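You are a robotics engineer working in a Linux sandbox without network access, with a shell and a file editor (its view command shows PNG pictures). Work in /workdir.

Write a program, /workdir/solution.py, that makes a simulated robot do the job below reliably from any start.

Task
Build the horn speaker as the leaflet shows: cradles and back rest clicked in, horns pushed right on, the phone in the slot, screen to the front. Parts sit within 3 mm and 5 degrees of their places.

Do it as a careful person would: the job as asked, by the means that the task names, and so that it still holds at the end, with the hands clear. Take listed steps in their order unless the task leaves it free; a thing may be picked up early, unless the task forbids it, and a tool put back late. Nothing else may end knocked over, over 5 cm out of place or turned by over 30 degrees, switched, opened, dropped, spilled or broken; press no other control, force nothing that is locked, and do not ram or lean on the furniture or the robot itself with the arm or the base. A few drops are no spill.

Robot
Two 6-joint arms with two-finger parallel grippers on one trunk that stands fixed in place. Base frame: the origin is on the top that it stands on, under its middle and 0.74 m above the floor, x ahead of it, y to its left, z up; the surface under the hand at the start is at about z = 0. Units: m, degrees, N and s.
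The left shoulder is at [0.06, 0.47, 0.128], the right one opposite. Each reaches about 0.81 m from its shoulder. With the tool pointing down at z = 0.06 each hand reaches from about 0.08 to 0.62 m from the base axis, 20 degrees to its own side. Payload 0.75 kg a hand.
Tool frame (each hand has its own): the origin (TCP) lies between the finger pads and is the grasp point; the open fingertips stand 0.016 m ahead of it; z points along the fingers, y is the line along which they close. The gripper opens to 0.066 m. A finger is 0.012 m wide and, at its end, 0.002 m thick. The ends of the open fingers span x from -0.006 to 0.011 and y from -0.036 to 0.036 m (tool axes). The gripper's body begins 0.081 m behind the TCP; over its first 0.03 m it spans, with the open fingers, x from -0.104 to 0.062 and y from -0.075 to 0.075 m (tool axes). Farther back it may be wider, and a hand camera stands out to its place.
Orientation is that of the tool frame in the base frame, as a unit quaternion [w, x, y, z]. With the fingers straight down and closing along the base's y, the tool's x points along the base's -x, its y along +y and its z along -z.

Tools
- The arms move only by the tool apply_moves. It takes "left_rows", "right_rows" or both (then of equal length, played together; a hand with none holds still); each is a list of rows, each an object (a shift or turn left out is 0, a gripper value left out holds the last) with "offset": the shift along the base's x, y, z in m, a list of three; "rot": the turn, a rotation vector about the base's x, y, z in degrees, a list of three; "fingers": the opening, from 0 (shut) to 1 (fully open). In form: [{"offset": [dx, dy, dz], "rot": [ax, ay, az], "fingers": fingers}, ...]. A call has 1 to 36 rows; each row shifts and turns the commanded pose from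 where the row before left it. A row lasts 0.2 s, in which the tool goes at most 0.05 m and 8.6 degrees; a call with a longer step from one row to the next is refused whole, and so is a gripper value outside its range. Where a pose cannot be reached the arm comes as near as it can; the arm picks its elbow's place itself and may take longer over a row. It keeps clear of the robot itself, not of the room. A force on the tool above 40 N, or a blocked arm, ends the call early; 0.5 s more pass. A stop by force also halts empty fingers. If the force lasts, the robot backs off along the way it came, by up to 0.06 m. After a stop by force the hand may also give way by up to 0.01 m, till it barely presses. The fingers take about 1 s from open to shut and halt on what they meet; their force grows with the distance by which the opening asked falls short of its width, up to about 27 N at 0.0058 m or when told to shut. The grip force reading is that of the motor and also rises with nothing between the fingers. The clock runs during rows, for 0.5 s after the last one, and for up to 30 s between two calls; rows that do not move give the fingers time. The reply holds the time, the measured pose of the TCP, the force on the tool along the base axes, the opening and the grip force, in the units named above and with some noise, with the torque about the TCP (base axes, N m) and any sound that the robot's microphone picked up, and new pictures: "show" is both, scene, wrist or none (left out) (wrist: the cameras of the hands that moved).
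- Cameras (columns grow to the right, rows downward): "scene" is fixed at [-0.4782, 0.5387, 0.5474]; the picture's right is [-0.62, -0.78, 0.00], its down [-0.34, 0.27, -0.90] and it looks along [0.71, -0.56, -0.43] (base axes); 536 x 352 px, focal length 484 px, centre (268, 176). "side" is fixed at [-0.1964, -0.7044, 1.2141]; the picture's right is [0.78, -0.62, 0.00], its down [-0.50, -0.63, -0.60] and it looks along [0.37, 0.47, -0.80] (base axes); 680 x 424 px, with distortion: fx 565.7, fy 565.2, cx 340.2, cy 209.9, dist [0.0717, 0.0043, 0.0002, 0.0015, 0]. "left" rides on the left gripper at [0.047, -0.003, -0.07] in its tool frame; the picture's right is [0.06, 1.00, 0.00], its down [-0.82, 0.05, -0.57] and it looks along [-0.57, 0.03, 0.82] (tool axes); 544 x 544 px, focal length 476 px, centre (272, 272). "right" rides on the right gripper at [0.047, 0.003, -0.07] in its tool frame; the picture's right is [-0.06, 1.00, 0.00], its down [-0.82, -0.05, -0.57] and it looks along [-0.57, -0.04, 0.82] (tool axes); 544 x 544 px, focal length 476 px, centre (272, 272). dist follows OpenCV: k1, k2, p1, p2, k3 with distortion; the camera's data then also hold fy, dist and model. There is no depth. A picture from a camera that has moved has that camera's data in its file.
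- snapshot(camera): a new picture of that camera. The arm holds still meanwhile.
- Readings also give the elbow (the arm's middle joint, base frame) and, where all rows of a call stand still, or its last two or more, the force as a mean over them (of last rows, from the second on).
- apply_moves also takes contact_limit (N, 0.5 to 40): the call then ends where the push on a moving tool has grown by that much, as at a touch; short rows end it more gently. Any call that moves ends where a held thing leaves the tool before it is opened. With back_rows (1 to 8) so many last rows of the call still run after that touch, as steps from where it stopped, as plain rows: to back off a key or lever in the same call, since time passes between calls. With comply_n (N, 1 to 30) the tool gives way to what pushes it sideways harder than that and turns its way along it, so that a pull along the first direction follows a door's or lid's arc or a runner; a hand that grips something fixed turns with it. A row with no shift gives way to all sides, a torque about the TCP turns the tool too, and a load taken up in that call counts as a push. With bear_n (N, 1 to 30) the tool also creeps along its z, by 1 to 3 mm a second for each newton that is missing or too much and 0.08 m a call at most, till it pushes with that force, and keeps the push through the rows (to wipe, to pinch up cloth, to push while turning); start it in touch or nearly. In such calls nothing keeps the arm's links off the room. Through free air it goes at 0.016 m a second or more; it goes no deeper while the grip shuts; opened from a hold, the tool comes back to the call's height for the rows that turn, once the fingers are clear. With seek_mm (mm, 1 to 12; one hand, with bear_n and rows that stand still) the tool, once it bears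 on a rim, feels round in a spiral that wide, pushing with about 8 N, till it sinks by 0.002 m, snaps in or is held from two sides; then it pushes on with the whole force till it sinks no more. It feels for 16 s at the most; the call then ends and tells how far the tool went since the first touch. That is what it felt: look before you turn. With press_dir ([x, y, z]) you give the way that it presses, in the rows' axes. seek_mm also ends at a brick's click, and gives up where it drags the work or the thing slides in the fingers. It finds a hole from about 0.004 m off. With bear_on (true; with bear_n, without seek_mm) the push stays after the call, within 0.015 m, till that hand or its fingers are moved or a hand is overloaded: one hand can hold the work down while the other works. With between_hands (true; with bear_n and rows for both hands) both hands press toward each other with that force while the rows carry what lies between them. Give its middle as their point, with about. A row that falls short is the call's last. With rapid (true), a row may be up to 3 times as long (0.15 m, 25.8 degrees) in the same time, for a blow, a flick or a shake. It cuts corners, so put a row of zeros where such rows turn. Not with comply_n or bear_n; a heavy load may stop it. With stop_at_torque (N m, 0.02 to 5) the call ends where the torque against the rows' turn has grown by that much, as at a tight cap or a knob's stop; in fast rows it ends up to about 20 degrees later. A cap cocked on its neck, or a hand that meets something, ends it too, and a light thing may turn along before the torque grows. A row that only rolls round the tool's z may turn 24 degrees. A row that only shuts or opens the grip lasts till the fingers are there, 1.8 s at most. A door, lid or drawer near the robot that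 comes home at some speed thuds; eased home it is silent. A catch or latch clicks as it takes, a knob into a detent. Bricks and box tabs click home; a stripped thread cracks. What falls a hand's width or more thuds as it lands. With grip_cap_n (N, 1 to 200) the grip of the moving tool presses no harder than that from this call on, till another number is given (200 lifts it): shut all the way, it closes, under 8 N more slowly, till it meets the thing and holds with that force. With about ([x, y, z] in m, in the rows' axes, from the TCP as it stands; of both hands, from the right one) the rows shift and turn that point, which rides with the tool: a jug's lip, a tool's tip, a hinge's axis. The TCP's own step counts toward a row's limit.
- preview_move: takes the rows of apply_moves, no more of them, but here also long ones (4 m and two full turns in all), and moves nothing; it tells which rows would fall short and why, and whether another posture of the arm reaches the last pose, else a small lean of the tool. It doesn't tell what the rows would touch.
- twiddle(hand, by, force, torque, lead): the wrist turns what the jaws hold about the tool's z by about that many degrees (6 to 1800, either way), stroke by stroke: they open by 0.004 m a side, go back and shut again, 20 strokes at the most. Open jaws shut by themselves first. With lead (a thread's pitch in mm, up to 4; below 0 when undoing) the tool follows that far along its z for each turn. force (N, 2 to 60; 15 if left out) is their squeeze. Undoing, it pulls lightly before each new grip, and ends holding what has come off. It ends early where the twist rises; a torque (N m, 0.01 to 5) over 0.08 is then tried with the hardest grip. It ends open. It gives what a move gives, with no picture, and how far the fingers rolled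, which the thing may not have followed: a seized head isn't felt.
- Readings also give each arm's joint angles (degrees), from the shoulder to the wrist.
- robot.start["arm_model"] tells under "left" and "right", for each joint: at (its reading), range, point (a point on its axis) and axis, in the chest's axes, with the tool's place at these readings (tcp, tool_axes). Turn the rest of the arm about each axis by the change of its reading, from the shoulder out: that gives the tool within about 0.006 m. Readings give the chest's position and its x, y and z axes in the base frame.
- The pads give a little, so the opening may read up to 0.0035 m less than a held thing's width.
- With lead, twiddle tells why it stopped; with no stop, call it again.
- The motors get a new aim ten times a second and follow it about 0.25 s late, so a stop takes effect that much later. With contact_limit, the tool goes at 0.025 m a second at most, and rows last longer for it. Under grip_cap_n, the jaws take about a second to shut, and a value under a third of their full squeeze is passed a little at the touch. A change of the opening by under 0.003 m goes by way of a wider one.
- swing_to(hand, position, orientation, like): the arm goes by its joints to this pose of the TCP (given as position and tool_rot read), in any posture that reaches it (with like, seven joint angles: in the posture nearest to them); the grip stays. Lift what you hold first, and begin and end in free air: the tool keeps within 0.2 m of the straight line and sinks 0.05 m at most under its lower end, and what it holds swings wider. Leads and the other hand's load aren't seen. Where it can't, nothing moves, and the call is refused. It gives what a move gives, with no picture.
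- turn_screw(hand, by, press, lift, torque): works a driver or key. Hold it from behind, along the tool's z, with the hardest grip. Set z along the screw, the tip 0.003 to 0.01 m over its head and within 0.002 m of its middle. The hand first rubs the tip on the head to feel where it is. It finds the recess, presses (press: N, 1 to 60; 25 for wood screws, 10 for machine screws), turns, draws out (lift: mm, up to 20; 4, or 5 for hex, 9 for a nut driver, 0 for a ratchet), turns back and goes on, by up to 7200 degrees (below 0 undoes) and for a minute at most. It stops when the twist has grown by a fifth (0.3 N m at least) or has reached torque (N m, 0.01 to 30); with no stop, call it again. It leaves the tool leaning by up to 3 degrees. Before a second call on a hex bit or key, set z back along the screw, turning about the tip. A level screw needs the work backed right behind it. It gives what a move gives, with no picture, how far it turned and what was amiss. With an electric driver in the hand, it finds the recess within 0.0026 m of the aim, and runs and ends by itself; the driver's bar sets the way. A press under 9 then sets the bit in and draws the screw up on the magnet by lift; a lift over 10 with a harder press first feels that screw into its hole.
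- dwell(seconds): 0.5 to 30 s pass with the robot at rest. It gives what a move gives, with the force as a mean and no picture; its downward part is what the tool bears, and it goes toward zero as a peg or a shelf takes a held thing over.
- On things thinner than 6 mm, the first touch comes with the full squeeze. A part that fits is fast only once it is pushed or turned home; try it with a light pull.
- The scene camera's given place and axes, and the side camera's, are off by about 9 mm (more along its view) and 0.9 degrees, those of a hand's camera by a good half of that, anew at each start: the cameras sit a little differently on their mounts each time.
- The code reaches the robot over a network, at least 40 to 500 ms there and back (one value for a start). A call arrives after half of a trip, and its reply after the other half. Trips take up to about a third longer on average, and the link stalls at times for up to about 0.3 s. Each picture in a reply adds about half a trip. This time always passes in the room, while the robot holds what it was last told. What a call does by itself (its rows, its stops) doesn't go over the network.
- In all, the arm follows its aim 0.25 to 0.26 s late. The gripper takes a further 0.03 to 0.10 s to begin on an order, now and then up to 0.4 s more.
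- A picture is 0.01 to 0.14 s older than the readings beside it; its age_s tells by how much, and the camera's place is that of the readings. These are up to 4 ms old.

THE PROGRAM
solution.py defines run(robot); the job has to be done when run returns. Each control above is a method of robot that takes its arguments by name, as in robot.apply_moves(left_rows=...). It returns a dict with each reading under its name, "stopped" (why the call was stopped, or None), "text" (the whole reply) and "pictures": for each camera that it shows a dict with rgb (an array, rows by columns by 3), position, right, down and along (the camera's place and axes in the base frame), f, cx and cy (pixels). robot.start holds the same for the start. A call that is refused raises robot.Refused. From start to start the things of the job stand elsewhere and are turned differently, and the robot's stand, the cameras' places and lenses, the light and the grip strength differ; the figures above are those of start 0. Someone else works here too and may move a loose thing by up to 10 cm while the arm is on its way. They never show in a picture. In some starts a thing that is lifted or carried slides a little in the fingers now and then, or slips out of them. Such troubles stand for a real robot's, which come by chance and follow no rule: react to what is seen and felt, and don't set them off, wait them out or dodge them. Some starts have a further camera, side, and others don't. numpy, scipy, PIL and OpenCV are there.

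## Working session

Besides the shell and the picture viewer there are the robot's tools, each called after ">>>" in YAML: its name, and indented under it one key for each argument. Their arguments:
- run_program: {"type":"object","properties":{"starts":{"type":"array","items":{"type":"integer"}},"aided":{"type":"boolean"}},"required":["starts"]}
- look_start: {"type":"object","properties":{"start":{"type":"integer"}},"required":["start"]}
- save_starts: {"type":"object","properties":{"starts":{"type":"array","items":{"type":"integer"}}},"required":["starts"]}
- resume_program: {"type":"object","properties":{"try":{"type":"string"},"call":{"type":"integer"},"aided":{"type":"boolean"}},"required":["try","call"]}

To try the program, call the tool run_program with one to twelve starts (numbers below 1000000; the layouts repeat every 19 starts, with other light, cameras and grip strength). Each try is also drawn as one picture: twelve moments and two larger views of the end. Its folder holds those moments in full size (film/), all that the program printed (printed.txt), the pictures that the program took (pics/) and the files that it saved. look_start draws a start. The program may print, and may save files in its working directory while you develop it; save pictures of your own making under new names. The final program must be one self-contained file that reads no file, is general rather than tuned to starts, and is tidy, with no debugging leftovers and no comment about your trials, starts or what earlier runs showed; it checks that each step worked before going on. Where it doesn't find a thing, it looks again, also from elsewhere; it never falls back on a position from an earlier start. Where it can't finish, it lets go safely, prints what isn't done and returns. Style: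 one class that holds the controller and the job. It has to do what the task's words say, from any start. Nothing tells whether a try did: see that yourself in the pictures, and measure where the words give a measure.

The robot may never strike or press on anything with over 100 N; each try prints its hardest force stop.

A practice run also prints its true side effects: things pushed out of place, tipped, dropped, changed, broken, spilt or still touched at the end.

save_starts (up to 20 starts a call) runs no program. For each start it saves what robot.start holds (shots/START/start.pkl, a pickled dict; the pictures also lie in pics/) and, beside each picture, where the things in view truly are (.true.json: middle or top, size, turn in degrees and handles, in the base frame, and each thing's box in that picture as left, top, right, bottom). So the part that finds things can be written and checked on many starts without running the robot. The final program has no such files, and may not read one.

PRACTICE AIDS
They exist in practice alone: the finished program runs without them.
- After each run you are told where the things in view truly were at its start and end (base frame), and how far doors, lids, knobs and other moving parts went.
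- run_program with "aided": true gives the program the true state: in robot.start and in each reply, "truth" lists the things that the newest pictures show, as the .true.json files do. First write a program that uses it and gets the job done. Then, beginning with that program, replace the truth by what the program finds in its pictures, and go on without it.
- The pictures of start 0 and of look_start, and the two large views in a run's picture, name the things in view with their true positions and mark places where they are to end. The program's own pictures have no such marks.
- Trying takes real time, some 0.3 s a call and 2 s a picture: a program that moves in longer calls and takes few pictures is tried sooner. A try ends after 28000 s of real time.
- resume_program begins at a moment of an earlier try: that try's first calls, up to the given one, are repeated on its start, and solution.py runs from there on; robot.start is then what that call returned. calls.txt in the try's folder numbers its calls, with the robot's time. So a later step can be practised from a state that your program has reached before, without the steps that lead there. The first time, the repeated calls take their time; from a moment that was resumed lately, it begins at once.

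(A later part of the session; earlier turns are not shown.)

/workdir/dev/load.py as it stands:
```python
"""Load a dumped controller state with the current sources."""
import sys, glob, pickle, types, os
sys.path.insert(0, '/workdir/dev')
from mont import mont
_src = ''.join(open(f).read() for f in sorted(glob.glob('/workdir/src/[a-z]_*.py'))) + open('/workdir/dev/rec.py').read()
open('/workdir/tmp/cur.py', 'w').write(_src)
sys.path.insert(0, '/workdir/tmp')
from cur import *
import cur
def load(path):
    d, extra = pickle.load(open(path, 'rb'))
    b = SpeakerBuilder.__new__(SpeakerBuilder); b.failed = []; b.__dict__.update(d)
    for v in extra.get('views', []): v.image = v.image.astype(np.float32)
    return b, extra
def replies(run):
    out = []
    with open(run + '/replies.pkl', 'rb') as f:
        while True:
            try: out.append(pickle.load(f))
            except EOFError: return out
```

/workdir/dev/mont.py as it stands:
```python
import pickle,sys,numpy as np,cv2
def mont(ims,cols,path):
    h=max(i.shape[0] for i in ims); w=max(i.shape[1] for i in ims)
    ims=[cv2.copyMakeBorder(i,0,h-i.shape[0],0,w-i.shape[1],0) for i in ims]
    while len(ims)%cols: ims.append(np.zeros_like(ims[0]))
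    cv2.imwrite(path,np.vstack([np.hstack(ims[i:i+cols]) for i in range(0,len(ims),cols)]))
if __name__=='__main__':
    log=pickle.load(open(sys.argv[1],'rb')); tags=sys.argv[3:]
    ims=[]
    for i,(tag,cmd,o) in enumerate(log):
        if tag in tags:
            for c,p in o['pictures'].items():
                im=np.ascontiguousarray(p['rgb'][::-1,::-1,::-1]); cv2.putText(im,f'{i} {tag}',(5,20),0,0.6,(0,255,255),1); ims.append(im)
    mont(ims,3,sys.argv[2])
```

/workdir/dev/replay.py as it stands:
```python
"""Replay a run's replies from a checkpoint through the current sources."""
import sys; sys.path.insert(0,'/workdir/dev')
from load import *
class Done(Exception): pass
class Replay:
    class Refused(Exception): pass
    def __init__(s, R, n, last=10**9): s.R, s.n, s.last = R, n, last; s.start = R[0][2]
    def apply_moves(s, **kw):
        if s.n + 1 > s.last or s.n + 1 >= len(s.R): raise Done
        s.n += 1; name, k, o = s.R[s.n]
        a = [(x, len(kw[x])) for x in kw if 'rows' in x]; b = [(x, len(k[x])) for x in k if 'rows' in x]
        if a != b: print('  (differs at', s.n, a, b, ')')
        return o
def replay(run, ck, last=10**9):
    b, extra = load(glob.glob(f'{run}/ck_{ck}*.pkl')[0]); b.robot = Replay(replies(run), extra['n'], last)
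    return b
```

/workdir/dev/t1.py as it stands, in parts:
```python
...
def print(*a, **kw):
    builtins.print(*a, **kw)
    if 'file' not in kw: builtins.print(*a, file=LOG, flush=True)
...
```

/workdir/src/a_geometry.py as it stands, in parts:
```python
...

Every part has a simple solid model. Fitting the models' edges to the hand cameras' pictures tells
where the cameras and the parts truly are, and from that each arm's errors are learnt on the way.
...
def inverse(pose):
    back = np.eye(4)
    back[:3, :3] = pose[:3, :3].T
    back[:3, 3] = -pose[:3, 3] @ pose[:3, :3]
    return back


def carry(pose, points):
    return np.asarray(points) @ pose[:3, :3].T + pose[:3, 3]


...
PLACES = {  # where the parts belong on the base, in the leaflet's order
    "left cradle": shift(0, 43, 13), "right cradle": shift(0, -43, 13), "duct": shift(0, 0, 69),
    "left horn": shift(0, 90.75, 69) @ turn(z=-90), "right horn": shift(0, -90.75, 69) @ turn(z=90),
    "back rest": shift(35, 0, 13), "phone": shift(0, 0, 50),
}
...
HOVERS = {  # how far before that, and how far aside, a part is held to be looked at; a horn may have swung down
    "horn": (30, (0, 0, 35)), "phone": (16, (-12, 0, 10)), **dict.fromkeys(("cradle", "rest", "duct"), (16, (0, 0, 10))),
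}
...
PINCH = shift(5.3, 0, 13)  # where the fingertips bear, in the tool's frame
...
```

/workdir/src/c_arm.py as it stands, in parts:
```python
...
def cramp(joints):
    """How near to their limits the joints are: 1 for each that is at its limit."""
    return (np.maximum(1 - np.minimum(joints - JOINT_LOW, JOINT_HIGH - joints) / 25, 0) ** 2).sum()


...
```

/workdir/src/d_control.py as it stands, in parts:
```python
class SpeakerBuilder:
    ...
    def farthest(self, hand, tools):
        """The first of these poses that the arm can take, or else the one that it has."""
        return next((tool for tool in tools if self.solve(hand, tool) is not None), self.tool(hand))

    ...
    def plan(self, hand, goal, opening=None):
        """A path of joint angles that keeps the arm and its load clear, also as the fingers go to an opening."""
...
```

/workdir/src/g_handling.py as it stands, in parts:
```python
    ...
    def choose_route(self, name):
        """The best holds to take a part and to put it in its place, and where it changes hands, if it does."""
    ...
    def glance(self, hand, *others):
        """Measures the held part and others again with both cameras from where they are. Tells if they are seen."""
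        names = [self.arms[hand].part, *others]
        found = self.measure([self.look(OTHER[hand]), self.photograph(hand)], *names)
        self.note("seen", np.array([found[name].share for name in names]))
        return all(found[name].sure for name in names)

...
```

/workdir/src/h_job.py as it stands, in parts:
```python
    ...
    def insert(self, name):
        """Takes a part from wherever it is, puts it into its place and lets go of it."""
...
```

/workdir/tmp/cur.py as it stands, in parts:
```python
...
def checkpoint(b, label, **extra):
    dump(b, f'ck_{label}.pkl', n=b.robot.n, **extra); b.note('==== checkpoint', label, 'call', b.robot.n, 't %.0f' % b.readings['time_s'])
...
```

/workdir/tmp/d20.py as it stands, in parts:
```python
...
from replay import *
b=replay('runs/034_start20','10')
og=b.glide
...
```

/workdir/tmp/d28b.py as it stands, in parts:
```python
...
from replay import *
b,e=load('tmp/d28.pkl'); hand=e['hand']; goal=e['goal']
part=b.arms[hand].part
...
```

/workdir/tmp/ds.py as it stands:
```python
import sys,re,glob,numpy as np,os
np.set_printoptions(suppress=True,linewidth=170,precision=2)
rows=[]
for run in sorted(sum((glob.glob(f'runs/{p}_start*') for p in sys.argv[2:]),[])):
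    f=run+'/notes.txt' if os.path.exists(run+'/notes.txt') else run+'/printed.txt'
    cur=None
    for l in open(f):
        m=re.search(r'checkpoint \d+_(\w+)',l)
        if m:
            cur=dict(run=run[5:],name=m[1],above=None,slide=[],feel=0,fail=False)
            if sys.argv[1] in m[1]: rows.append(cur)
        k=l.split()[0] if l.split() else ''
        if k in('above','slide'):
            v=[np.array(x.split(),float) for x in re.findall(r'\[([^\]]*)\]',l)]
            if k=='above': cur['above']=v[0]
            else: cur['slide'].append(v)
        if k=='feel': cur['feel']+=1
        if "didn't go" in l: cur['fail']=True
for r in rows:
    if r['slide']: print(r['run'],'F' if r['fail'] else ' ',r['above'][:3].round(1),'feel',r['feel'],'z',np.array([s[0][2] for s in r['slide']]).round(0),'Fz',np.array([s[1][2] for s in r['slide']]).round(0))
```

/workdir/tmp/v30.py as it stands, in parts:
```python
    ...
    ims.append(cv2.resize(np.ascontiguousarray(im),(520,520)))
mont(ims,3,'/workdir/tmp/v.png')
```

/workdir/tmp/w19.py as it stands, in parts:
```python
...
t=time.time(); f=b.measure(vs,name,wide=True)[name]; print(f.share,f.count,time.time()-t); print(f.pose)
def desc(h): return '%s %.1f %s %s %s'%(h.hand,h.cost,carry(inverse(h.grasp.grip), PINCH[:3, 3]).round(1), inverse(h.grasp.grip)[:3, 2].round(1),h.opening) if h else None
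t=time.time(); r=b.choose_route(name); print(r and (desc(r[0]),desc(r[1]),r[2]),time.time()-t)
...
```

```bash
cd /workdir; cat > tmp/r35.py <<'EOF'
import sys; sys.path.insert(0,'/workdir/dev')
from load import *
def desc(h): return '%s %.1f %s %s %s'%(h.hand[0],h.cost,carry(inverse(h.grasp.grip), PINCH[:3, 3]).round(0), inverse(h.grasp.grip)[:3, 2].round(2),h.opening)
b,e=load('tmp/d28.pkl')
for k in range(3):
    t=time.time(); p=b.plan(e['hand'],e['goal']); print(len(p),time.time()-t)
for run in ('034_start20','034_start29','034_start53'):
    for f in sorted(glob.glob(f'runs/{run}/ck_*.pkl'))[:10]:
        name=f.split('ck_')[1][3:-4].replace('_',' ')
        if name not in PLACES: continue
        b,_=load(f)
        if name not in b.at: continue
        r=b.choose_route(name); print(run,name,r and (desc(r[0]),desc(r[1])))
EOF
python3 tmp/r35.py
```

```text
47 0.4779365062713623
43 0.985271692276001
40 1.2325093746185303
034_start20 left cradle ('r 1.3 [ 0.  0. 17.] [-0.17  0.   -0.98] 26.0', 'r 3.9 [ 0.  0. 17.] [-0.17  0.   -0.98] 26.0')
034_start20 right cradle ('r 0.3 [ 0.  0. 17.] [ 0.  0. -1.] 20.0', 'r 0.4 [ 0.  0. 17.] [ 0.  0. -1.] 26.0')
034_start20 duct ('l 0.4 [ 0.  0. -2.] [ 0.  0. -1.] 64.0', 'l 0.1 [ 0.  0. -2.] [ 0.  0. -1.] 64.0')
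034_start20 left horn ('l 0.2 [26.  0.  0.] [ 0.  0. -1.] 66.0', 'l 1.3 [26.  0.  0.] [ 0.  0. -1.] 66.0')
034_start20 right horn ('r 0.3 [26.  0.  0.] [ 0.  0. -1.] 66.0', 'r 1.3 [26.  0.  0.] [ 0.  0. -1.] 66.0')
034_start20 phone ('l 0.3 [ 0. -0. 98.] [ 0.   -0.17 -0.98] 28.0', 'l 0.3 [ 0. -0. 98.] [ 0.   -0.17 -0.98] 28.0')
034_start29 left cradle ('r 0.4 [ 0.  0. 17.] [ 0.  0. -1.] 20.0', 'r 0.4 [ 0.  0. 17.] [ 0.  0. -1.] 26.0')
034_start29 right cradle ('r 0.2 [ 0.  0. 17.] [ 0.  0. -1.] 20.0', 'r 0.4 [ 0.  0. 17.] [ 0.  0. -1.] 26.0')
034_start29 duct ('l 0.2 [ 0.  0. -2.] [ 0.  0. -1.] 64.0', 'l 0.1 [ 0.  0. -2.] [ 0.  0. -1.] 64.0')
034_start29 left horn ('l 0.3 [26.  0.  0.] [ 0.  0. -1.] 66.0', 'l 1.1 [26.  0.  0.] [ 0.  0. -1.] 66.0')
034_start29 right horn ('r 0.2 [26.  0.  0.] [ 0.  0. -1.] 66.0', 'r 1.1 [26.  0.  0.] [ 0.  0. -1.] 66.0')
034_start53 left cradle ('r 0.4 [ 0.  0. 17.] [ 0.  0. -1.] 20.0', 'r 0.4 [ 0.  0. 17.] [ 0.  0. -1.] 26.0')
034_start53 right cradle ('r 0.3 [ 0.  0. 17.] [ 0.  0. -1.] 20.0', 'r 0.4 [ 0.  0. 17.] [ 0.  0. -1.] 26.0')
034_start53 duct ('l 0.4 [ 0. -0. -2.] [ 0. -0. -1.] 64.0', 'l 0.1 [ 0. -0. -2.] [ 0. -0. -1.] 64.0')
034_start53 left horn ('l 0.3 [26.  0.  0.] [ 0.  0. -1.] 66.0', 'l 1.2 [26.  0.  0.] [ 0.  0. -1.] 66.0')
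034_start53 right horn ('r 0.3 [26.  0.  0.] [ 0.  0. -1.] 66.0', 'r 1.5 [26.  0.  0.] [ 0.  0. -1.] 58.0')
034_start53 phone ('r 0.1 [ 0.  0. 98.] [ 0.  0. -1.] 28.0', 'r 0.2 [ 0.  0. 98.] [ 0.  0. -1.] 28.0')
```

```bash
cd /workdir; rm -rf tmp/src_bak8; cp -r src tmp/src_bak8
```

```text
(no output)
```

>>> run_program:
  starts: [20,28,30,38,39,40,41,42,43,44,45,46]

```text
start 20: the program ran to its end; ended at 1259 s after 477 calls; force stops 0; side effects: none; picture: runs/035_start20/film.png
truly, at the start (base frame, m): grey sound duct middle [0.176, 0.205, 0.035], turned 9.0 degrees; orange horn middle [0.171, 0.33, 0.053], turned -90.0 degrees; orange horn middle [0.171, -0.22, 0.053], turned -90.0 degrees; teal phone middle [0.303, -0.01, 0.071], turned -90.0 degrees; notched cradle middle [0.283, -0.135, 0.04], turned -90.0 degrees; notched cradle middle [0.283, -0.19, 0.04], turned -90.0 degrees; padded back rest middle [0.282, 0.089, 0.025], turned -128.0 degrees; speaker leaflet middle [0.447, -0.013, 0.133], turned -89.0 degrees; speaker parts board middle [0.215, 0.055, 0.022], turned -90.0 degrees; slotted speaker base middle [0.18, 0.055, 0.015], turned -90.0 degrees
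truly, at the end (base frame, m): grey sound duct middle [0.179, 0.055, 0.069], turned -90.0 degrees; orange horn middle [0.179, 0.146, 0.068], turned -180.0 degrees; orange horn middle [0.18, -0.036, 0.068], turned 0.0 degrees; teal phone middle [0.179, 0.056, 0.112], turned -90.0 degrees; notched cradle middle [0.18, 0.098, 0.043], turned 90.0 degrees; notched cradle middle [0.18, 0.012, 0.043], turned -90.0 degrees; padded back rest middle [0.202, 0.055, 0.076], turned -90.0 degrees; slotted speaker base middle [0.18, 0.055, 0.015], turned -90.0 degrees; speaker parts board middle [0.215, 0.054, 0.022], turned -90.0 degrees; speaker leaflet middle [0.447, -0.013, 0.133], turned -89.0 degrees
   SHORT 62 : row 23 (row 23: the arm is stretched; short by 0.004 m and 0.0 degrees)
Trying again: the right horn isn't where it was.
Trying again: the left hand can't get to where it is needed.
The horn speaker is built.

start 28: the program ran to its end; ended at 904 s after 333 calls; force stops 0; side effects: none; picture: runs/035_start28/film.png
truly, at the start (base frame, m): grey sound duct middle [0.285, 0.236, 0.035], turned 72.0 degrees; orange horn middle [0.17, 0.23, 0.053], turned -90.0 degrees; orange horn middle [0.171, -0.32, 0.053], turned -90.0 degrees; teal phone middle [0.303, -0.11, 0.071], turned -90.0 degrees; notched cradle middle [0.283, -0.235, 0.04], turned -90.0 degrees; notched cradle middle [0.283, -0.29, 0.04], turned -90.0 degrees; padded back rest middle [0.293, 0.025, 0.073], turned -90.0 degrees; speaker leaflet middle [0.482, -0.019, 0.133], turned -88.0 degrees; speaker parts board middle [0.215, -0.045, 0.022], turned -90.0 degrees; slotted speaker base middle [0.18, -0.045, 0.015], turned -90.0 degrees
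truly, at the end (base frame, m): grey sound duct middle [0.18, -0.045, 0.069], turned 90.0 degrees; orange horn middle [0.179, 0.047, 0.068], turned -180.0 degrees; orange horn middle [0.18, -0.136, 0.068], turned 0.0 degrees; teal phone middle [0.18, -0.045, 0.112], turned -90.0 degrees; notched cradle middle [0.179, -0.001, 0.043], turned -90.0 degrees; notched cradle middle [0.179, -0.087, 0.043], turned -90.0 degrees; padded back rest middle [0.201, -0.044, 0.076], turned -90.0 degrees; slotted speaker base middle [0.179, -0.044, 0.015], turned -90.0 degrees; speaker parts board middle [0.215, -0.045, 0.022], turned -90.0 degrees
Trying again: the duct isn't where it was.
The horn speaker is built.

start 30: the program ran to its end; ended at 581 s after 212 calls; force stops 0; side effects: none; picture: runs/035_start30/film.png
truly, at the start (base frame, m): grey sound duct middle [0.367, 0.221, 0.031], turned -11.0 degrees; orange horn middle [0.171, 0.23, 0.053], turned -90.0 degrees; orange horn middle [0.171, -0.32, 0.053], turned -90.0 degrees; teal phone middle [0.303, -0.11, 0.071], turned -90.0 degrees; notched cradle middle [0.283, -0.235, 0.04], turned -90.0 degrees; notched cradle middle [0.283, -0.29, 0.04], turned -90.0 degrees; padded back rest middle [0.293, 0.025, 0.073], turned -90.0 degrees; speaker leaflet middle [0.477, -0.053, 0.133], turned -93.0 degrees; speaker parts board middle [0.215, -0.045, 0.022], turned -90.0 degrees; slotted speaker base middle [0.18, -0.045, 0.015], turned -90.0 degrees
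truly, at the end (base frame, m): grey sound duct middle [0.179, -0.047, 0.07], turned -90.0 degrees; orange horn middle [0.049, -0.215, 0.034], turned 168.0 degrees; orange horn middle [0.17, -0.32, 0.053], turned -90.0 degrees; teal phone middle [0.303, -0.11, 0.071], turned -90.0 degrees; notched cradle middle [0.18, -0.002, 0.043], turned -90.0 degrees; notched cradle middle [0.179, -0.089, 0.044], turned -90.0 degrees; padded back rest middle [0.292, 0.025, 0.073], turned -90.0 degrees; slotted speaker base middle [0.179, -0.045, 0.015], turned -90.0 degrees; speaker parts board middle [0.215, -0.045, 0.022], turned -90.0 degrees; speaker leaflet middle [0.477, -0.053, 0.133], turned -93.0 degrees
Trying again: the left horn slipped out of the fingers.
Trying again: the right arm can't reach.
Trying again: the right arm can't reach.
Trying again: the right arm can't reach.
Trying again: the right arm can't reach.
Trying again: the right arm can't reach.
Trying again: the right arm can't reach.
Trying again: the left horn had to be laid aside first.
Trying again: the left horn isn't where it was.
Giving up: the right arm can't reach.
Not done: the left horn isn't mounted; the right horn isn't mounted; the back rest isn't mounted; the phone isn't mounted; a tab isn't clicked in.

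start 38: the program ran to its end; ended at 1040 s after 401 calls; force stops 0; side effects: none; picture: runs/035_start38/film.png
truly, at the start (base frame, m): grey sound duct middle [0.413, 0.357, 0.026], turned 117.0 degrees; orange horn middle [0.171, 0.33, 0.053], turned -90.0 degrees; orange horn middle [0.171, -0.22, 0.053], turned -90.0 degrees; teal phone middle [0.303, -0.01, 0.071], turned -90.0 degrees; notched cradle middle [0.283, -0.135, 0.04], turned -90.0 degrees; notched cradle middle [0.283, -0.19, 0.04], turned -90.0 degrees; padded back rest middle [0.293, 0.125, 0.073], turned -90.0 degrees; speaker leaflet middle [0.475, -0.033, 0.133], turned -85.0 degrees; speaker parts board middle [0.215, 0.055, 0.022], turned -90.0 degrees; slotted speaker base middle [0.18, 0.055, 0.015], turned -90.0 degrees
truly, at the end (base frame, m): grey sound duct middle [0.179, 0.054, 0.069], turned 90.0 degrees; orange horn middle [0.178, 0.146, 0.068], turned -179.0 degrees; orange horn middle [0.181, -0.037, 0.068], turned 1.0 degrees; teal phone middle [0.18, 0.053, 0.112], turned -89.0 degrees; notched cradle middle [0.18, 0.097, 0.043], turned 91.0 degrees; notched cradle middle [0.18, 0.011, 0.043], turned -89.0 degrees; padded back rest middle [0.202, 0.054, 0.076], turned -90.0 degrees; slotted speaker base middle [0.18, 0.054, 0.015], turned -90.0 degrees; speaker parts board middle [0.215, 0.054, 0.022], turned -90.0 degrees; speaker leaflet middle [0.475, -0.033, 0.133], turned -85.0 degrees
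   STOP 75 stopped in row 9 (right hand): the held thing left the tool; the commanded pose is now the measured 
Trying again: the right cradle slipped out of the fingers.
Trying again: the right horn isn't where it was.
The horn speaker is built.

start 39: the program ran to its end; ended at 2347 s after 698 calls; force stops 0; side effects: none; picture: runs/035_start39/film.png
truly, at the start (base frame, m): grey sound duct middle [0.176, 0.205, 0.035], turned 9.0 degrees; orange horn middle [0.171, 0.33, 0.053], turned -90.0 degrees; orange horn middle [0.171, -0.22, 0.053], turned -90.0 degrees; teal phone middle [0.303, -0.01, 0.071], turned -90.0 degrees; notched cradle middle [0.283, -0.135, 0.04], turned -90.0 degrees; notched cradle middle [0.283, -0.19, 0.04], turned -90.0 degrees; padded back rest middle [0.282, 0.089, 0.025], turned -128.0 degrees; speaker leaflet middle [0.447, -0.013, 0.133], turned -89.0 degrees; speaker parts board middle [0.215, 0.055, 0.022], turned -90.0 degrees; slotted speaker base middle [0.18, 0.055, 0.015], turned -90.0 degrees
truly, at the end (base frame, m): grey sound duct middle [0.18, 0.099, 0.07], turned -84.0 degrees; orange horn middle [0.171, 0.186, 0.058], turned -176.0 degrees; orange horn middle [0.181, -0.038, 0.049], turned -90.0 degrees; teal phone middle [0.302, -0.009, 0.071], turned -90.0 degrees; notched cradle middle [0.179, 0.1, 0.043], turned 90.0 degrees; notched cradle middle [0.179, 0.014, 0.043], turned -90.0 degrees; padded back rest middle [0.051, -0.161, 0.006], turned 180.0 degrees; slotted speaker base middle [0.179, 0.057, 0.015], turned -90.0 degrees; speaker parts board middle [0.214, 0.057, 0.022], turned -90.0 degrees; speaker leaflet middle [0.447, -0.013, 0.133], turned -89.0 degrees
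   SHORT 62 : row 25 (row 25: the arm is stretched; short by 0.005 m and 0.0 degrees)
Trying again: the right horn has slid too far in the fingers.
   SHORT 228 : row 28 (row 28: the arm is stretched; short by 0.005 m and 5.0 degrees)
Trying again: the right horn didn't go into its place.
Trying again: the right horn didn't go into its place.
Trying again: the right horn doesn't sit in its place.
Trying again: the right horn can't be got hold of as it lies.
Trying again: the right horn is nowhere to be seen.
Trying again: the right horn is nowhere to be seen.
Trying again: the right horn is nowhere to be seen.
Trying again: the right horn is nowhere to be seen.
Giving up: the right horn is nowhere to be seen.
Not done: the right horn isn't mounted; the back rest isn't mounted; the phone isn't mounted; the duct isn't quite in its place; the left horn isn't quite in its place; a tab isn't clicked in.

start 40: the program ran to its end; ended at 1140 s after 447 calls; force stops 0; side effects: none; picture: runs/035_start40/film.png
truly, at the start (base frame, m): grey sound duct middle [0.375, 0.335, 0.028], turned -178.0 degrees; orange horn middle [0.17, 0.33, 0.053], turned -90.0 degrees; orange horn middle [0.171, -0.22, 0.053], turned -90.0 degrees; teal phone middle [0.303, -0.01, 0.071], turned -90.0 degrees; notched cradle middle [0.283, -0.135, 0.04], turned -90.0 degrees; notched cradle middle [0.283, -0.19, 0.04], turned -90.0 degrees; padded back rest middle [0.289, 0.071, 0.02], turned 92.0 degrees; speaker leaflet middle [0.462, 0.024, 0.133], turned -93.0 degrees; speaker parts board middle [0.215, 0.055, 0.022], turned -90.0 degrees; slotted speaker base middle [0.18, 0.055, 0.015], turned -90.0 degrees
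truly, at the end (base frame, m): grey sound duct middle [0.181, 0.055, 0.069], turned 89.0 degrees; orange horn middle [0.181, 0.145, 0.068], turned 180.0 degrees; orange horn middle [0.18, -0.036, 0.068], turned 0.0 degrees; teal phone middle [0.181, 0.054, 0.112], turned -90.0 degrees; notched cradle middle [0.181, 0.098, 0.043], turned 90.0 degrees; notched cradle middle [0.181, 0.012, 0.043], turned -90.0 degrees; padded back rest middle [0.203, 0.055, 0.076], turned -90.0 degrees; slotted speaker base middle [0.181, 0.055, 0.015], turned -90.0 degrees; speaker parts board middle [0.215, 0.054, 0.022], turned -90.0 degrees; speaker leaflet middle [0.462, 0.024, 0.133], turned -93.0 degrees
   SHORT 37 : row 24 (row 24: the arm is stretched; short by 0.004 m and 0.0 degrees)
The horn speaker is built.

start 41: the program ran to its end; ended at 1041 s after 403 calls; force stops 0; side effects: none; picture: runs/035_start41/film.png
truly, at the start (base frame, m): grey sound duct middle [0.289, 0.252, 0.035], turned -106.0 degrees; orange horn middle [0.171, 0.33, 0.053], turned -90.0 degrees; orange horn middle [0.171, -0.22, 0.053], turned -90.0 degrees; teal phone middle [0.303, -0.01, 0.071], turned -90.0 degrees; notched cradle middle [0.283, -0.135, 0.04], turned -90.0 degrees; notched cradle middle [0.283, -0.19, 0.04], turned -90.0 degrees; padded back rest middle [0.293, 0.125, 0.073], turned -90.0 degrees; speaker leaflet middle [0.487, 0.025, 0.133], turned -78.0 degrees; speaker parts board middle [0.215, 0.055, 0.022], turned -90.0 degrees; slotted speaker base middle [0.18, 0.055, 0.015], turned -90.0 degrees
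truly, at the end (base frame, m): grey sound duct middle [0.18, 0.055, 0.069], turned -90.0 degrees; orange horn middle [0.181, 0.147, 0.068], turned 180.0 degrees; orange horn middle [0.18, -0.036, 0.068], turned 0.0 degrees; teal phone middle [0.181, 0.056, 0.112], turned -90.0 degrees; notched cradle middle [0.18, 0.098, 0.043], turned 90.0 degrees; notched cradle middle [0.18, 0.012, 0.043], turned -90.0 degrees; padded back rest middle [0.202, 0.055, 0.076], turned -90.0 degrees; slotted speaker base middle [0.18, 0.055, 0.015], turned -90.0 degrees; speaker parts board middle [0.215, 0.055, 0.022], turned -90.0 degrees
Trying again: the fingers missed the right horn.
The horn speaker is built.

start 42: the program ran to its end; ended at 985 s after 369 calls; force stops 0; side effects: none; picture: runs/035_start42/film.png
truly, at the start (base frame, m): grey sound duct middle [0.152, 0.124, 0.035], turned 176.0 degrees; orange horn middle [0.171, 0.23, 0.053], turned -90.0 degrees; orange horn middle [0.171, -0.32, 0.053], turned -90.0 degrees; teal phone middle [0.303, -0.11, 0.071], turned -90.0 degrees; notched cradle middle [0.283, -0.235, 0.04], turned -90.0 degrees; notched cradle middle [0.283, -0.29, 0.04], turned -90.0 degrees; padded back rest middle [0.293, 0.025, 0.073], turned -90.0 degrees; speaker leaflet middle [0.477, -0.036, 0.133], turned -88.0 degrees; speaker parts board middle [0.215, -0.045, 0.022], turned -90.0 degrees; slotted speaker base middle [0.18, -0.045, 0.015], turned -90.0 degrees
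truly, at the end (base frame, m): grey sound duct middle [0.18, -0.046, 0.069], turned 90.0 degrees; orange horn middle [0.181, 0.045, 0.068], turned 180.0 degrees; orange horn middle [0.18, -0.136, 0.068], turned 0.0 degrees; teal phone middle [0.181, -0.046, 0.112], turned -90.0 degrees; notched cradle middle [0.18, -0.002, 0.043], turned -90.0 degrees; notched cradle middle [0.18, -0.088, 0.043], turned -90.0 degrees; padded back rest middle [0.202, -0.045, 0.076], turned -90.0 degrees; slotted speaker base middle [0.18, -0.045, 0.015], turned -90.0 degrees; speaker parts board middle [0.215, -0.045, 0.022], turned -90.0 degrees; speaker leaflet middle [0.477, -0.036, 0.133], turned -88.0 degrees
The horn speaker is built.

start 43: the program ran to its end; ended at 801 s after 313 calls; force stops 0; side effects: none; picture: runs/035_start43/film.png
truly, at the start (base frame, m): grey sound duct middle [0.293, 0.2, 0.035], turned -90.0 degrees; orange horn middle [0.171, 0.23, 0.053], turned -90.0 degrees; orange horn middle [0.171, -0.32, 0.053], turned -90.0 degrees; teal phone middle [0.303, -0.11, 0.071], turned -90.0 degrees; notched cradle middle [0.283, -0.235, 0.04], turned -90.0 degrees; notched cradle middle [0.283, -0.29, 0.04], turned -90.0 degrees; padded back rest middle [0.293, 0.025, 0.073], turned -90.0 degrees; speaker leaflet middle [0.487, -0.029, 0.133], turned -90.0 degrees; speaker parts board middle [0.215, -0.045, 0.022], turned -90.0 degrees; slotted speaker base middle [0.18, -0.045, 0.015], turned -90.0 degrees
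truly, at the end (base frame, m): grey sound duct middle [0.18, -0.046, 0.069], turned -90.0 degrees; orange horn middle [0.18, 0.046, 0.068], turned -180.0 degrees; orange horn middle [0.18, -0.137, 0.068], turned 0.0 degrees; teal phone middle [0.18, -0.046, 0.112], turned -90.0 degrees; notched cradle middle [0.18, -0.002, 0.043], turned -90.0 degrees; notched cradle middle [0.179, -0.088, 0.043], turned -90.0 degrees; padded back rest middle [0.201, -0.045, 0.076], turned -91.0 degrees; slotted speaker base middle [0.179, -0.045, 0.015], turned -90.0 degrees; speaker parts board middle [0.215, -0.045, 0.022], turned -90.0 degrees; speaker leaflet middle [0.487, -0.029, 0.133], turned -90.0 degrees
The horn speaker is built.

start 44: the program ran to its end; ended at 1107 s after 390 calls; force stops 0; side effects: none; picture: runs/035_start44/film.png
truly, at the start (base frame, m): grey sound duct middle [0.249, 0.222, 0.035], turned -17.0 degrees; orange horn middle [0.171, 0.33, 0.053], turned -90.0 degrees; orange horn middle [0.171, -0.22, 0.053], turned -90.0 degrees; teal phone middle [0.303, -0.01, 0.071], turned -90.0 degrees; notched cradle middle [0.283, -0.135, 0.04], turned -90.0 degrees; notched cradle middle [0.283, -0.19, 0.04], turned -90.0 degrees; padded back rest middle [0.293, 0.125, 0.073], turned -90.0 degrees; speaker leaflet middle [0.481, 0.106, 0.133], turned -94.0 degrees; speaker parts board middle [0.215, 0.055, 0.022], turned -90.0 degrees; slotted speaker base middle [0.18, 0.055, 0.015], turned -90.0 degrees
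truly, at the end (base frame, m): grey sound duct middle [0.18, 0.054, 0.069], turned -91.0 degrees; orange horn middle [0.18, 0.146, 0.068], turned 180.0 degrees; orange horn middle [0.179, -0.038, 0.068], turned 0.0 degrees; teal phone middle [0.179, 0.053, 0.112], turned -90.0 degrees; notched cradle middle [0.18, 0.097, 0.043], turned 90.0 degrees; notched cradle middle [0.18, 0.011, 0.043], turned -90.0 degrees; padded back rest middle [0.202, 0.054, 0.076], turned -90.0 degrees; speaker leaflet middle [0.481, 0.106, 0.133], turned -94.0 degrees; slotted speaker base middle [0.18, 0.054, 0.015], turned -90.0 degrees; speaker parts board middle [0.215, 0.055, 0.022], turned -90.0 degrees
Trying again: the left cradle has slid too far in the fingers.
Trying again: the left cradle had to be laid aside first.
Trying again: the left cradle has slid too far in the fingers.
Trying again: the left cradle had to be laid aside first.
The horn speaker is built.

start 45: the program ran to its end; ended at 1123 s after 398 calls; force stops 0; side effects: none; picture: runs/035_start45/film.png
truly, at the start (base frame, m): grey sound duct middle [0.157, 0.219, 0.035], turned 23.0 degrees; orange horn middle [0.171, 0.33, 0.053], turned -90.0 degrees; orange horn middle [0.171, -0.22, 0.053], turned -90.0 degrees; teal phone middle [0.303, -0.01, 0.071], turned -90.0 degrees; notched cradle middle [0.283, -0.135, 0.04], turned -90.0 degrees; notched cradle middle [0.283, -0.19, 0.04], turned -90.0 degrees; padded back rest middle [0.293, 0.125, 0.073], turned -90.0 degrees; speaker leaflet middle [0.478, 0.129, 0.133], turned -83.0 degrees; speaker parts board middle [0.215, 0.055, 0.022], turned -90.0 degrees; slotted speaker base middle [0.18, 0.055, 0.015], turned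 -90.0 degrees
truly, at the end (base frame, m): grey sound duct middle [0.181, 0.055, 0.069], turned 90.0 degrees; orange horn middle [0.181, 0.146, 0.068], turned 180.0 degrees; orange horn middle [0.181, -0.035, 0.068], turned 0.0 degrees; teal phone middle [0.18, 0.055, 0.112], turned -90.0 degrees; notched cradle middle [0.18, 0.098, 0.043], turned 90.0 degrees; notched cradle middle [0.18, 0.012, 0.043], turned -90.0 degrees; padded back rest middle [0.202, 0.055, 0.076], turned -90.0 degrees; speaker leaflet middle [0.478, 0.129, 0.133], turned -83.0 degrees; slotted speaker base middle [0.18, 0.055, 0.015], turned -90.0 degrees; speaker parts board middle [0.215, 0.055, 0.022], turned -90.0 degrees
   SHORT 38 : row 26 (row 26: the arm is stretched; short by 0.006 m and 0.0 degrees)
The horn speaker is built.

start 46: the program ran to its end; ended at 1166 s after 449 calls; force stops 0; side effects: none; picture: runs/035_start46/film.png
truly, at the start (base frame, m): grey sound duct middle [0.261, 0.24, 0.035], turned -90.0 degrees; orange horn middle [0.17, 0.23, 0.053], turned -90.0 degrees; orange horn middle [0.171, -0.32, 0.053], turned -90.0 degrees; teal phone middle [0.303, -0.11, 0.071], turned -90.0 degrees; notched cradle middle [0.283, -0.235, 0.04], turned -90.0 degrees; notched cradle middle [0.283, -0.29, 0.04], turned -90.0 degrees; padded back rest middle [0.293, 0.025, 0.073], turned -90.0 degrees; speaker leaflet middle [0.48, -0.022, 0.133], turned -95.0 degrees; speaker parts board middle [0.215, -0.045, 0.022], turned -90.0 degrees; slotted speaker base middle [0.18, -0.045, 0.015], turned -90.0 degrees
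truly, at the end (base frame, m): grey sound duct middle [0.18, -0.045, 0.069], turned -89.0 degrees; orange horn middle [0.179, 0.046, 0.068], turned -179.0 degrees; orange horn middle [0.181, -0.136, 0.068], turned 0.0 degrees; teal phone middle [0.18, -0.046, 0.112], turned -89.0 degrees; notched cradle middle [0.18, -0.002, 0.043], turned -89.0 degrees; notched cradle middle [0.18, -0.088, 0.043], turned -90.0 degrees; padded back rest middle [0.202, -0.045, 0.076], turned -90.0 degrees; slotted speaker base middle [0.18, -0.045, 0.015], turned -90.0 degrees; speaker parts board middle [0.215, -0.045, 0.022], turned -90.0 degrees; speaker leaflet middle [0.48, -0.022, 0.133], turned -95.0 degrees
Trying again: the right horn isn't where it was.
   SHORT 217 : row 5 (row 5: the arm would meet the other arm; short by 0.003 m and 0.0 degrees)
Trying again: the right arm finds no free way.
The horn speaker is built.
```

```bash
cd /workdir; awk '/04_left_horn/{p=1} p' runs/035_start30/notes.txt | cut -c1-190 | head -60;  awk '/_right_horn/{p=1} p' runs/035_start39/notes.txt | cut -c1-190 | head -70
```

```text
   ==== checkpoint 04_left_horn call 126 t 336
   left horn left left cost 0.3 1.6 [26.  0.  0.] [ 0.  0. -1.] 66.0 [26.  0.  0.] [ 0.  0. -1.] 66.0
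   pick 1.00 87 [ 0.19  0.41  0.06  0.12 -0.21 -0.1 ]
Trying again: the left horn slipped out of the fingers.
   ==== checkpoint 05_left_horn call 139 t 376
   hunt left horn [-18.39 122.69  59.32] [ 0.99 -0.    0.14] 0.88 2.11 1477
   left horn left right cost 0.1 1.3 [26.  0.  0.] [-0.98  0.   -0.17] 66.0 [26.  0.  0.] [-0.  1.  0.] 66.0
   pick 0.84 216 [-0.17 -0.    0.22 -0.03  0.12 -0.08]
   meet 0.73 377 [ 3.29 -1.87 -3.42  1.63  1.79 -0.75]
Trying again: the right arm can't reach.
   ==== checkpoint 06_left_horn call 171 t 458
   left horn right right cost 0.0 3.7 [25.91  0.19  0.  ] [-0.  1.  0.] 0 [25.91  0.19  0.  ] [-0.  1.  0.] 66.0
Trying again: the right arm can't reach.
   ==== checkpoint 07_left_horn call 171 t 458
   left horn right right cost 0.0 6.2 [25.91  0.19  0.  ] [-0.  1.  0.] 0 [25.91  0.19  0.  ] [-0.  1.  0.] 66.0
Trying again: the right arm can't reach.
   ==== checkpoint 08_left_horn call 171 t 458
   left horn right right cost 0.0 8.7 [25.91  0.19  0.  ] [-0.  1.  0.] 0 [25.91  0.19  0.  ] [-0.  1.  0.] 66.0
Trying again: the right arm can't reach.
   ==== checkpoint 09_left_horn call 171 t 458
   left horn right right cost 0.0 11.2 [25.91  0.19  0.  ] [-0.  1.  0.] 0 [25.91  0.19  0.  ] [-0.  1.  0.] 66.0
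Trying again: the right arm can't reach.
   ==== checkpoint 10_left_horn call 171 t 458
   left horn right right cost 0.0 13.7 [25.91  0.19  0.  ] [-0.  1.  0.] 0 [25.91  0.19  0.  ] [-0.  1.  0.] 66.0
Trying again: the right arm can't reach.
   ==== checkpoint 11_left_horn call 171 t 458
   ==== checkpoint 12_aside call 171 t 458
   set down [-130.   -170.     35.74] [0.21 0.98 0.  ] 6.3
   hunt left horn [-131.53 -171.84   34.44] [-0.21 -0.98 -0.  ] 0.77 3.69 1249
Trying again: the left horn had to be laid aside first.
   ==== checkpoint 13_left_horn call 186 t 510
   left horn right right cost 0.7 1.2 [26.  0.  0.] [-0.  1.  0.] 66.0 [26.  0.  0.] [-0.  1.  0.] 66.0
   pick 0.78 256 [-0.01 -0.36  0.07 -0.02 -0.44  0.05]
Trying again: the left horn isn't where it was.
   ==== checkpoint 14_left_horn call 188 t 518
   hunt left horn [-131.44 -171.78   34.36] [-0.21 -0.98 -0.  ] 0.77 3.66 1254
   left horn right right cost 0.7 1.2 [26.  0.  0.] [-0.  1.  0.] 66.0 [26.  0.  0.] [-0.  1.  0.] 66.0
   pick 0.79 254 [-0.07 -0.23  0.12 -0.03 -0.39  0.11]
Giving up: the right arm can't reach.
   ==== checkpoint 15_end call 205 t 564
   set down [-130.   -170.     35.74] [0.21 0.98 0.  ] 6.3
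Not done: the left horn isn't mounted; the right horn isn't mounted; the back rest isn't mounted; the phone isn't mounted; a tab isn't clicked in.
   ==== checkpoint 06_right_horn call 198 t 522
   right horn right right cost 0.3 1.5 [26.  0.  0.] [ 0.  0. -1.] 66.0 [26.  0.  0.] [ 0.  0. -1.] 66.0
   pick 1.00 71 [-0.24 -0.13  0.38  0.07 -0.29 -0.08]
   present 0.84 245 [ -52.5    -1.15   34.13    1.73 -119.26    0.61] [0.77 0.94]
Trying again: the right horn has slid too far in the fingers.
   ==== checkpoint 07_right_horn call 212 t 558
   right horn right left cost 0.0 1.8 [41.99  0.3   6.47] [-0.87  0.    0.49] 0 [26.  0.  0.] [-0. -1.  0.] 66.0
   meet 0.75 302 [ 5.39 -2.48 -7.09 -2.19 -1.14 -1.4 ]
   SHORT 228 : row 28 (row 28: the arm is stretched; short by 0.005 m and 5.0 degrees)
   present 0.78 569 [-0.06  0.48  2.52  0.06  3.29  0.08] [0.81 0.96]
   seen [0.7  0.42]
   lined [-0.86  0.48  1.26]
   before [ -0.8  -34.27   2.02   0.14   0.12   0.05]
   seen [0.67 0.36]
   on 27.75 [ -0.39 -27.26   2.83  -0.03  -0.24   0.13] [-0.08 -0.19 69.24] [ 0.62 -4.4   0.33] 1
Trying again: the right horn didn't go into its place.
   ==== checkpoint 08_right_horn call 245 t 650
   right horn left left cost 0.0 4.8 [26.42  0.73 -0.72] [-0.06 -1.    0.  ] 0 [26.42  0.73 -0.72] [-0.06 -1.    0.  ] 66.0
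   present 0.67 446 [-0.12 -0.01  0.65  0.05 -0.27 -0.08] [0.75 0.94]
   seen [0.67 0.41]
   lined [0.08 0.09 3.56]
   lined [-0.01 -0.96  0.59]
   before [  0.06 -35.71   1.35  -0.11  -0.08   0.08]
   seen [0.69 0.62]
   on 27.75 [  0.3  -32.75 -21.41   8.97  -0.05   1.61] [ 0.86  2.81 79.54] [ 0.76 -4.52 -0.01] 1
Trying again: the right horn didn't go into its place.
   ==== checkpoint 09_right_horn call 265 t 688
   click right duct 2 [ 0.96  0.19 -3.82] [-0.48  4.01  1.13] 1
   click right duct 3.5 [ 0.73  0.29 -4.42] [-0.73  3.87  4.16] 1
   click right duct 5 [ 0.72  0.3  -4.72] [-0.55  3.14  5.38] 1
   shut [ 0.21  0.1  -5.82] [-0.08  2.37  1.89] 1
   off 1
   right horn left left cost 0.0 6.9 [26.47  0.8  -1.1 ] [-0.06 -1.    0.  ] 0 [26.47  0.8  -1.1 ] [-0.06 -1.    0.  ] 66.0
   present 0.68 466 [ 0.12 -0.33  0.65  0.04 -0.11 -0.04] [0.76 0.97]
   seen [0.73 0.71]
   lined [-0.86 -0.29  1.39]
   lined [-0.3  -0.29  1.9 ]
   lined [1.37 0.56 1.55]
   before [  1.45 -34.01   5.78  -0.25  -0.02  -0.1 ]
   seen [0.68 0.75]
   on 27.75 [  7.03 -24.77   3.65  -0.42   0.64   1.05] [-3.57  0.05 80.95] [ 1.28 -4.36 -0.24] 1
   seen [0.65 0.75]
   on 22.75 [  7.17 -19.55   2.18   0.1    0.4    0.99] [-3.78 -0.18 81.01] [ 0.96 -4.25 -0.21] 1
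   seen [0.69 0.71]
   on 16.75 [  5.35 -13.79   1.65  -0.18   0.11   0.46] [-3.51  0.29 80.8 ] [ 1.15 -4.16 -0.02] 1
   seen [0.67 0.48]
   on 9 [ 3.29  7.93 -3.93  1.13  0.08 -0.25] [ -2.43 -13.81  84.91] [ 0.48 -4.3  -0.12] 1
   result 0.25 [ 3.24 -5.37 23.4  -5.79  0.65  0.64] t 814 clicks 1
Trying again: the right horn doesn't sit in its place.
   ==== checkpoint 10_right_horn call 316 t 814
   hunt right horn [  0.06 -84.5   57.5 ] [0.92 0.38 0.02] 0.17 2.27 188
   hunt right horn [  -0.64 -103.38   54.45] [-0.44  0.88  0.14] 0.11 3.72 175
   hunt right horn [  -3.06 -101.62   41.68] [-0.26 -0.93  0.27] 0.12 3.96 211
   hunt right horn [   9.26 -104.18   48.9 ] [-0.03  0.06 -1.  ] 0.24 4.01 557
   hunt right horn [ -0.95 -92.71  65.48] [0.41 0.89 0.18] 0.11 3.31 147
   hunt right horn [ -4.3  153.56  54.91] [ 0.09  0.98 -0.18] 0.09 1.55 100
   hunt right horn [  0.64 132.36  57.28] [ 0.13 -0.99 -0.01] 0.64 2.70 732
   click left duct 2 [-0.2   0.24 -8.8 ] [ 0.03 -0.43  1.18] 1
   click left duct 3.5 [ -1.69  -0.35 -15.19] [-0.66 -0.48  3.  ] 1
   click left duct 5 [ -1.25  -0.62 -17.58] [-1.16 -0.62  4.57] 2
   shut [ -2.67  -0.2  -21.63] [-0.75 -0.61  2.41] 0
   off 0
   click left duct 2 [  0.15   0.   -11.82] [ 0.1  -0.12  1.01] 0
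   click left duct 4.5 [  0.51  -0.94 -24.14] [-0.02 -0.86  2.43] 1
   click left duct 7 [  0.82  -1.27 -24.87] [-1.39  0.69  6.77] 2
   shut [ -1.21  -0.65 -31.09] [-1.35  0.47  6.42] 2
   off 1
   click left duct 2 [ 0.08  0.84 -9.79] [ 0.12 -0.16  1.13] 1
   click left duct 6.0 [  0.16   0.03 -24.31] [-0.11 -0.52  2.12] 2
   shut [ -2.78  -0.61 -26.53] [-0.59  0.36  5.93] 2
```

```bash
cd /workdir; awk '/_left_horn/{p=1} /06_right_horn/{p=0} p' runs/035_start39/notes.txt | cut -c1-190 | head -30; cat > tmp/pv.py <<'EOF'
"""pv RUN a b [size cols]: montage of the hand pictures taken in calls a..b"""
import sys; sys.path.insert(0,'/workdir/dev')
from load import *
R=replies(sys.argv[1]); ims=[]; size=int(sys.argv[4]) if len(sys.argv)>4 else 380; cols=int(sys.argv[5]) if len(sys.argv)>5 else 4
for i in range(int(sys.argv[2]),int(sys.argv[3])+1):
    for h,p in (R[i][2].get('pictures') or {}).items():
        im=cv2.resize(np.ascontiguousarray(p['rgb'][::-1,::-1,::-1]),(size,size),interpolation=cv2.INTER_AREA)
        cv2.putText(im,f'{i} {h}',(5,20),0,0.6,(0,255,255),2); ims.append(im)
print(len(ims)); mont(ims,cols,'/workdir/tmp/v.png')
EOF
python3 tmp/pv.py runs/035_start39 228 264
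```

```text
   ==== checkpoint 05_left_horn call 158 t 433
   left horn left left cost 0.2 1.4 [26.  0.  0.] [ 0.  0. -1.] 66.0 [26.  0.  0.] [ 0.  0. -1.] 66.0
   pick 1.00 79 [-0.01  0.1   0.25  0.13 -0.24 -0.07]
   present 0.75 239 [ 0.41  0.11 -0.29 -0.02  0.33  0.07] [0.95 0.89]
   seen [0.54 0.85]
   lined [ 0.22  0.63 -0.55]
   before [ 0.2  35.38  0.16 -0.    0.13  0.11]
   seen [0.79 0.9 ]
   on 27.75 [ 0.68 27.04  0.29  0.21 -0.23  0.08] [ 0.08 -1.78 69.29] [-0.69  2.15 -0.2 ] 0
   seen [0.79 0.9 ]
   on 22.75 [-0.48 23.64 -0.17 -0.08  0.01  0.1 ] [ 0.06 -1.89 69.2 ] [-0.61  2.47 -0.02] 0
   seen [0.59 0.91]
   on 16.75 [ 0.57 15.79  0.46 -0.43 -0.04 -0.03] [-0.   -1.65 69.17] [-0.65  2.47 -0.81] 0
   seen [0.77 0.92]
   on 9 [ 0.61  8.18  0.18  0.39 -0.11 -0.2 ] [-0.01 -1.68 69.12] [-0.56  2.11 -0.45] 0
   seen [0.68 0.89]
   on 0.5 [-0.24  1.65  0.51 -0.25  0.07 -0.28] [-0.09 -2.33 69.54] [-0.39  2.46 -0.77] 0
   result 0.95 [ 0.03  0.75 -1.15 -2.46 -0.03 -0.17] t 522 clicks 1
12
```

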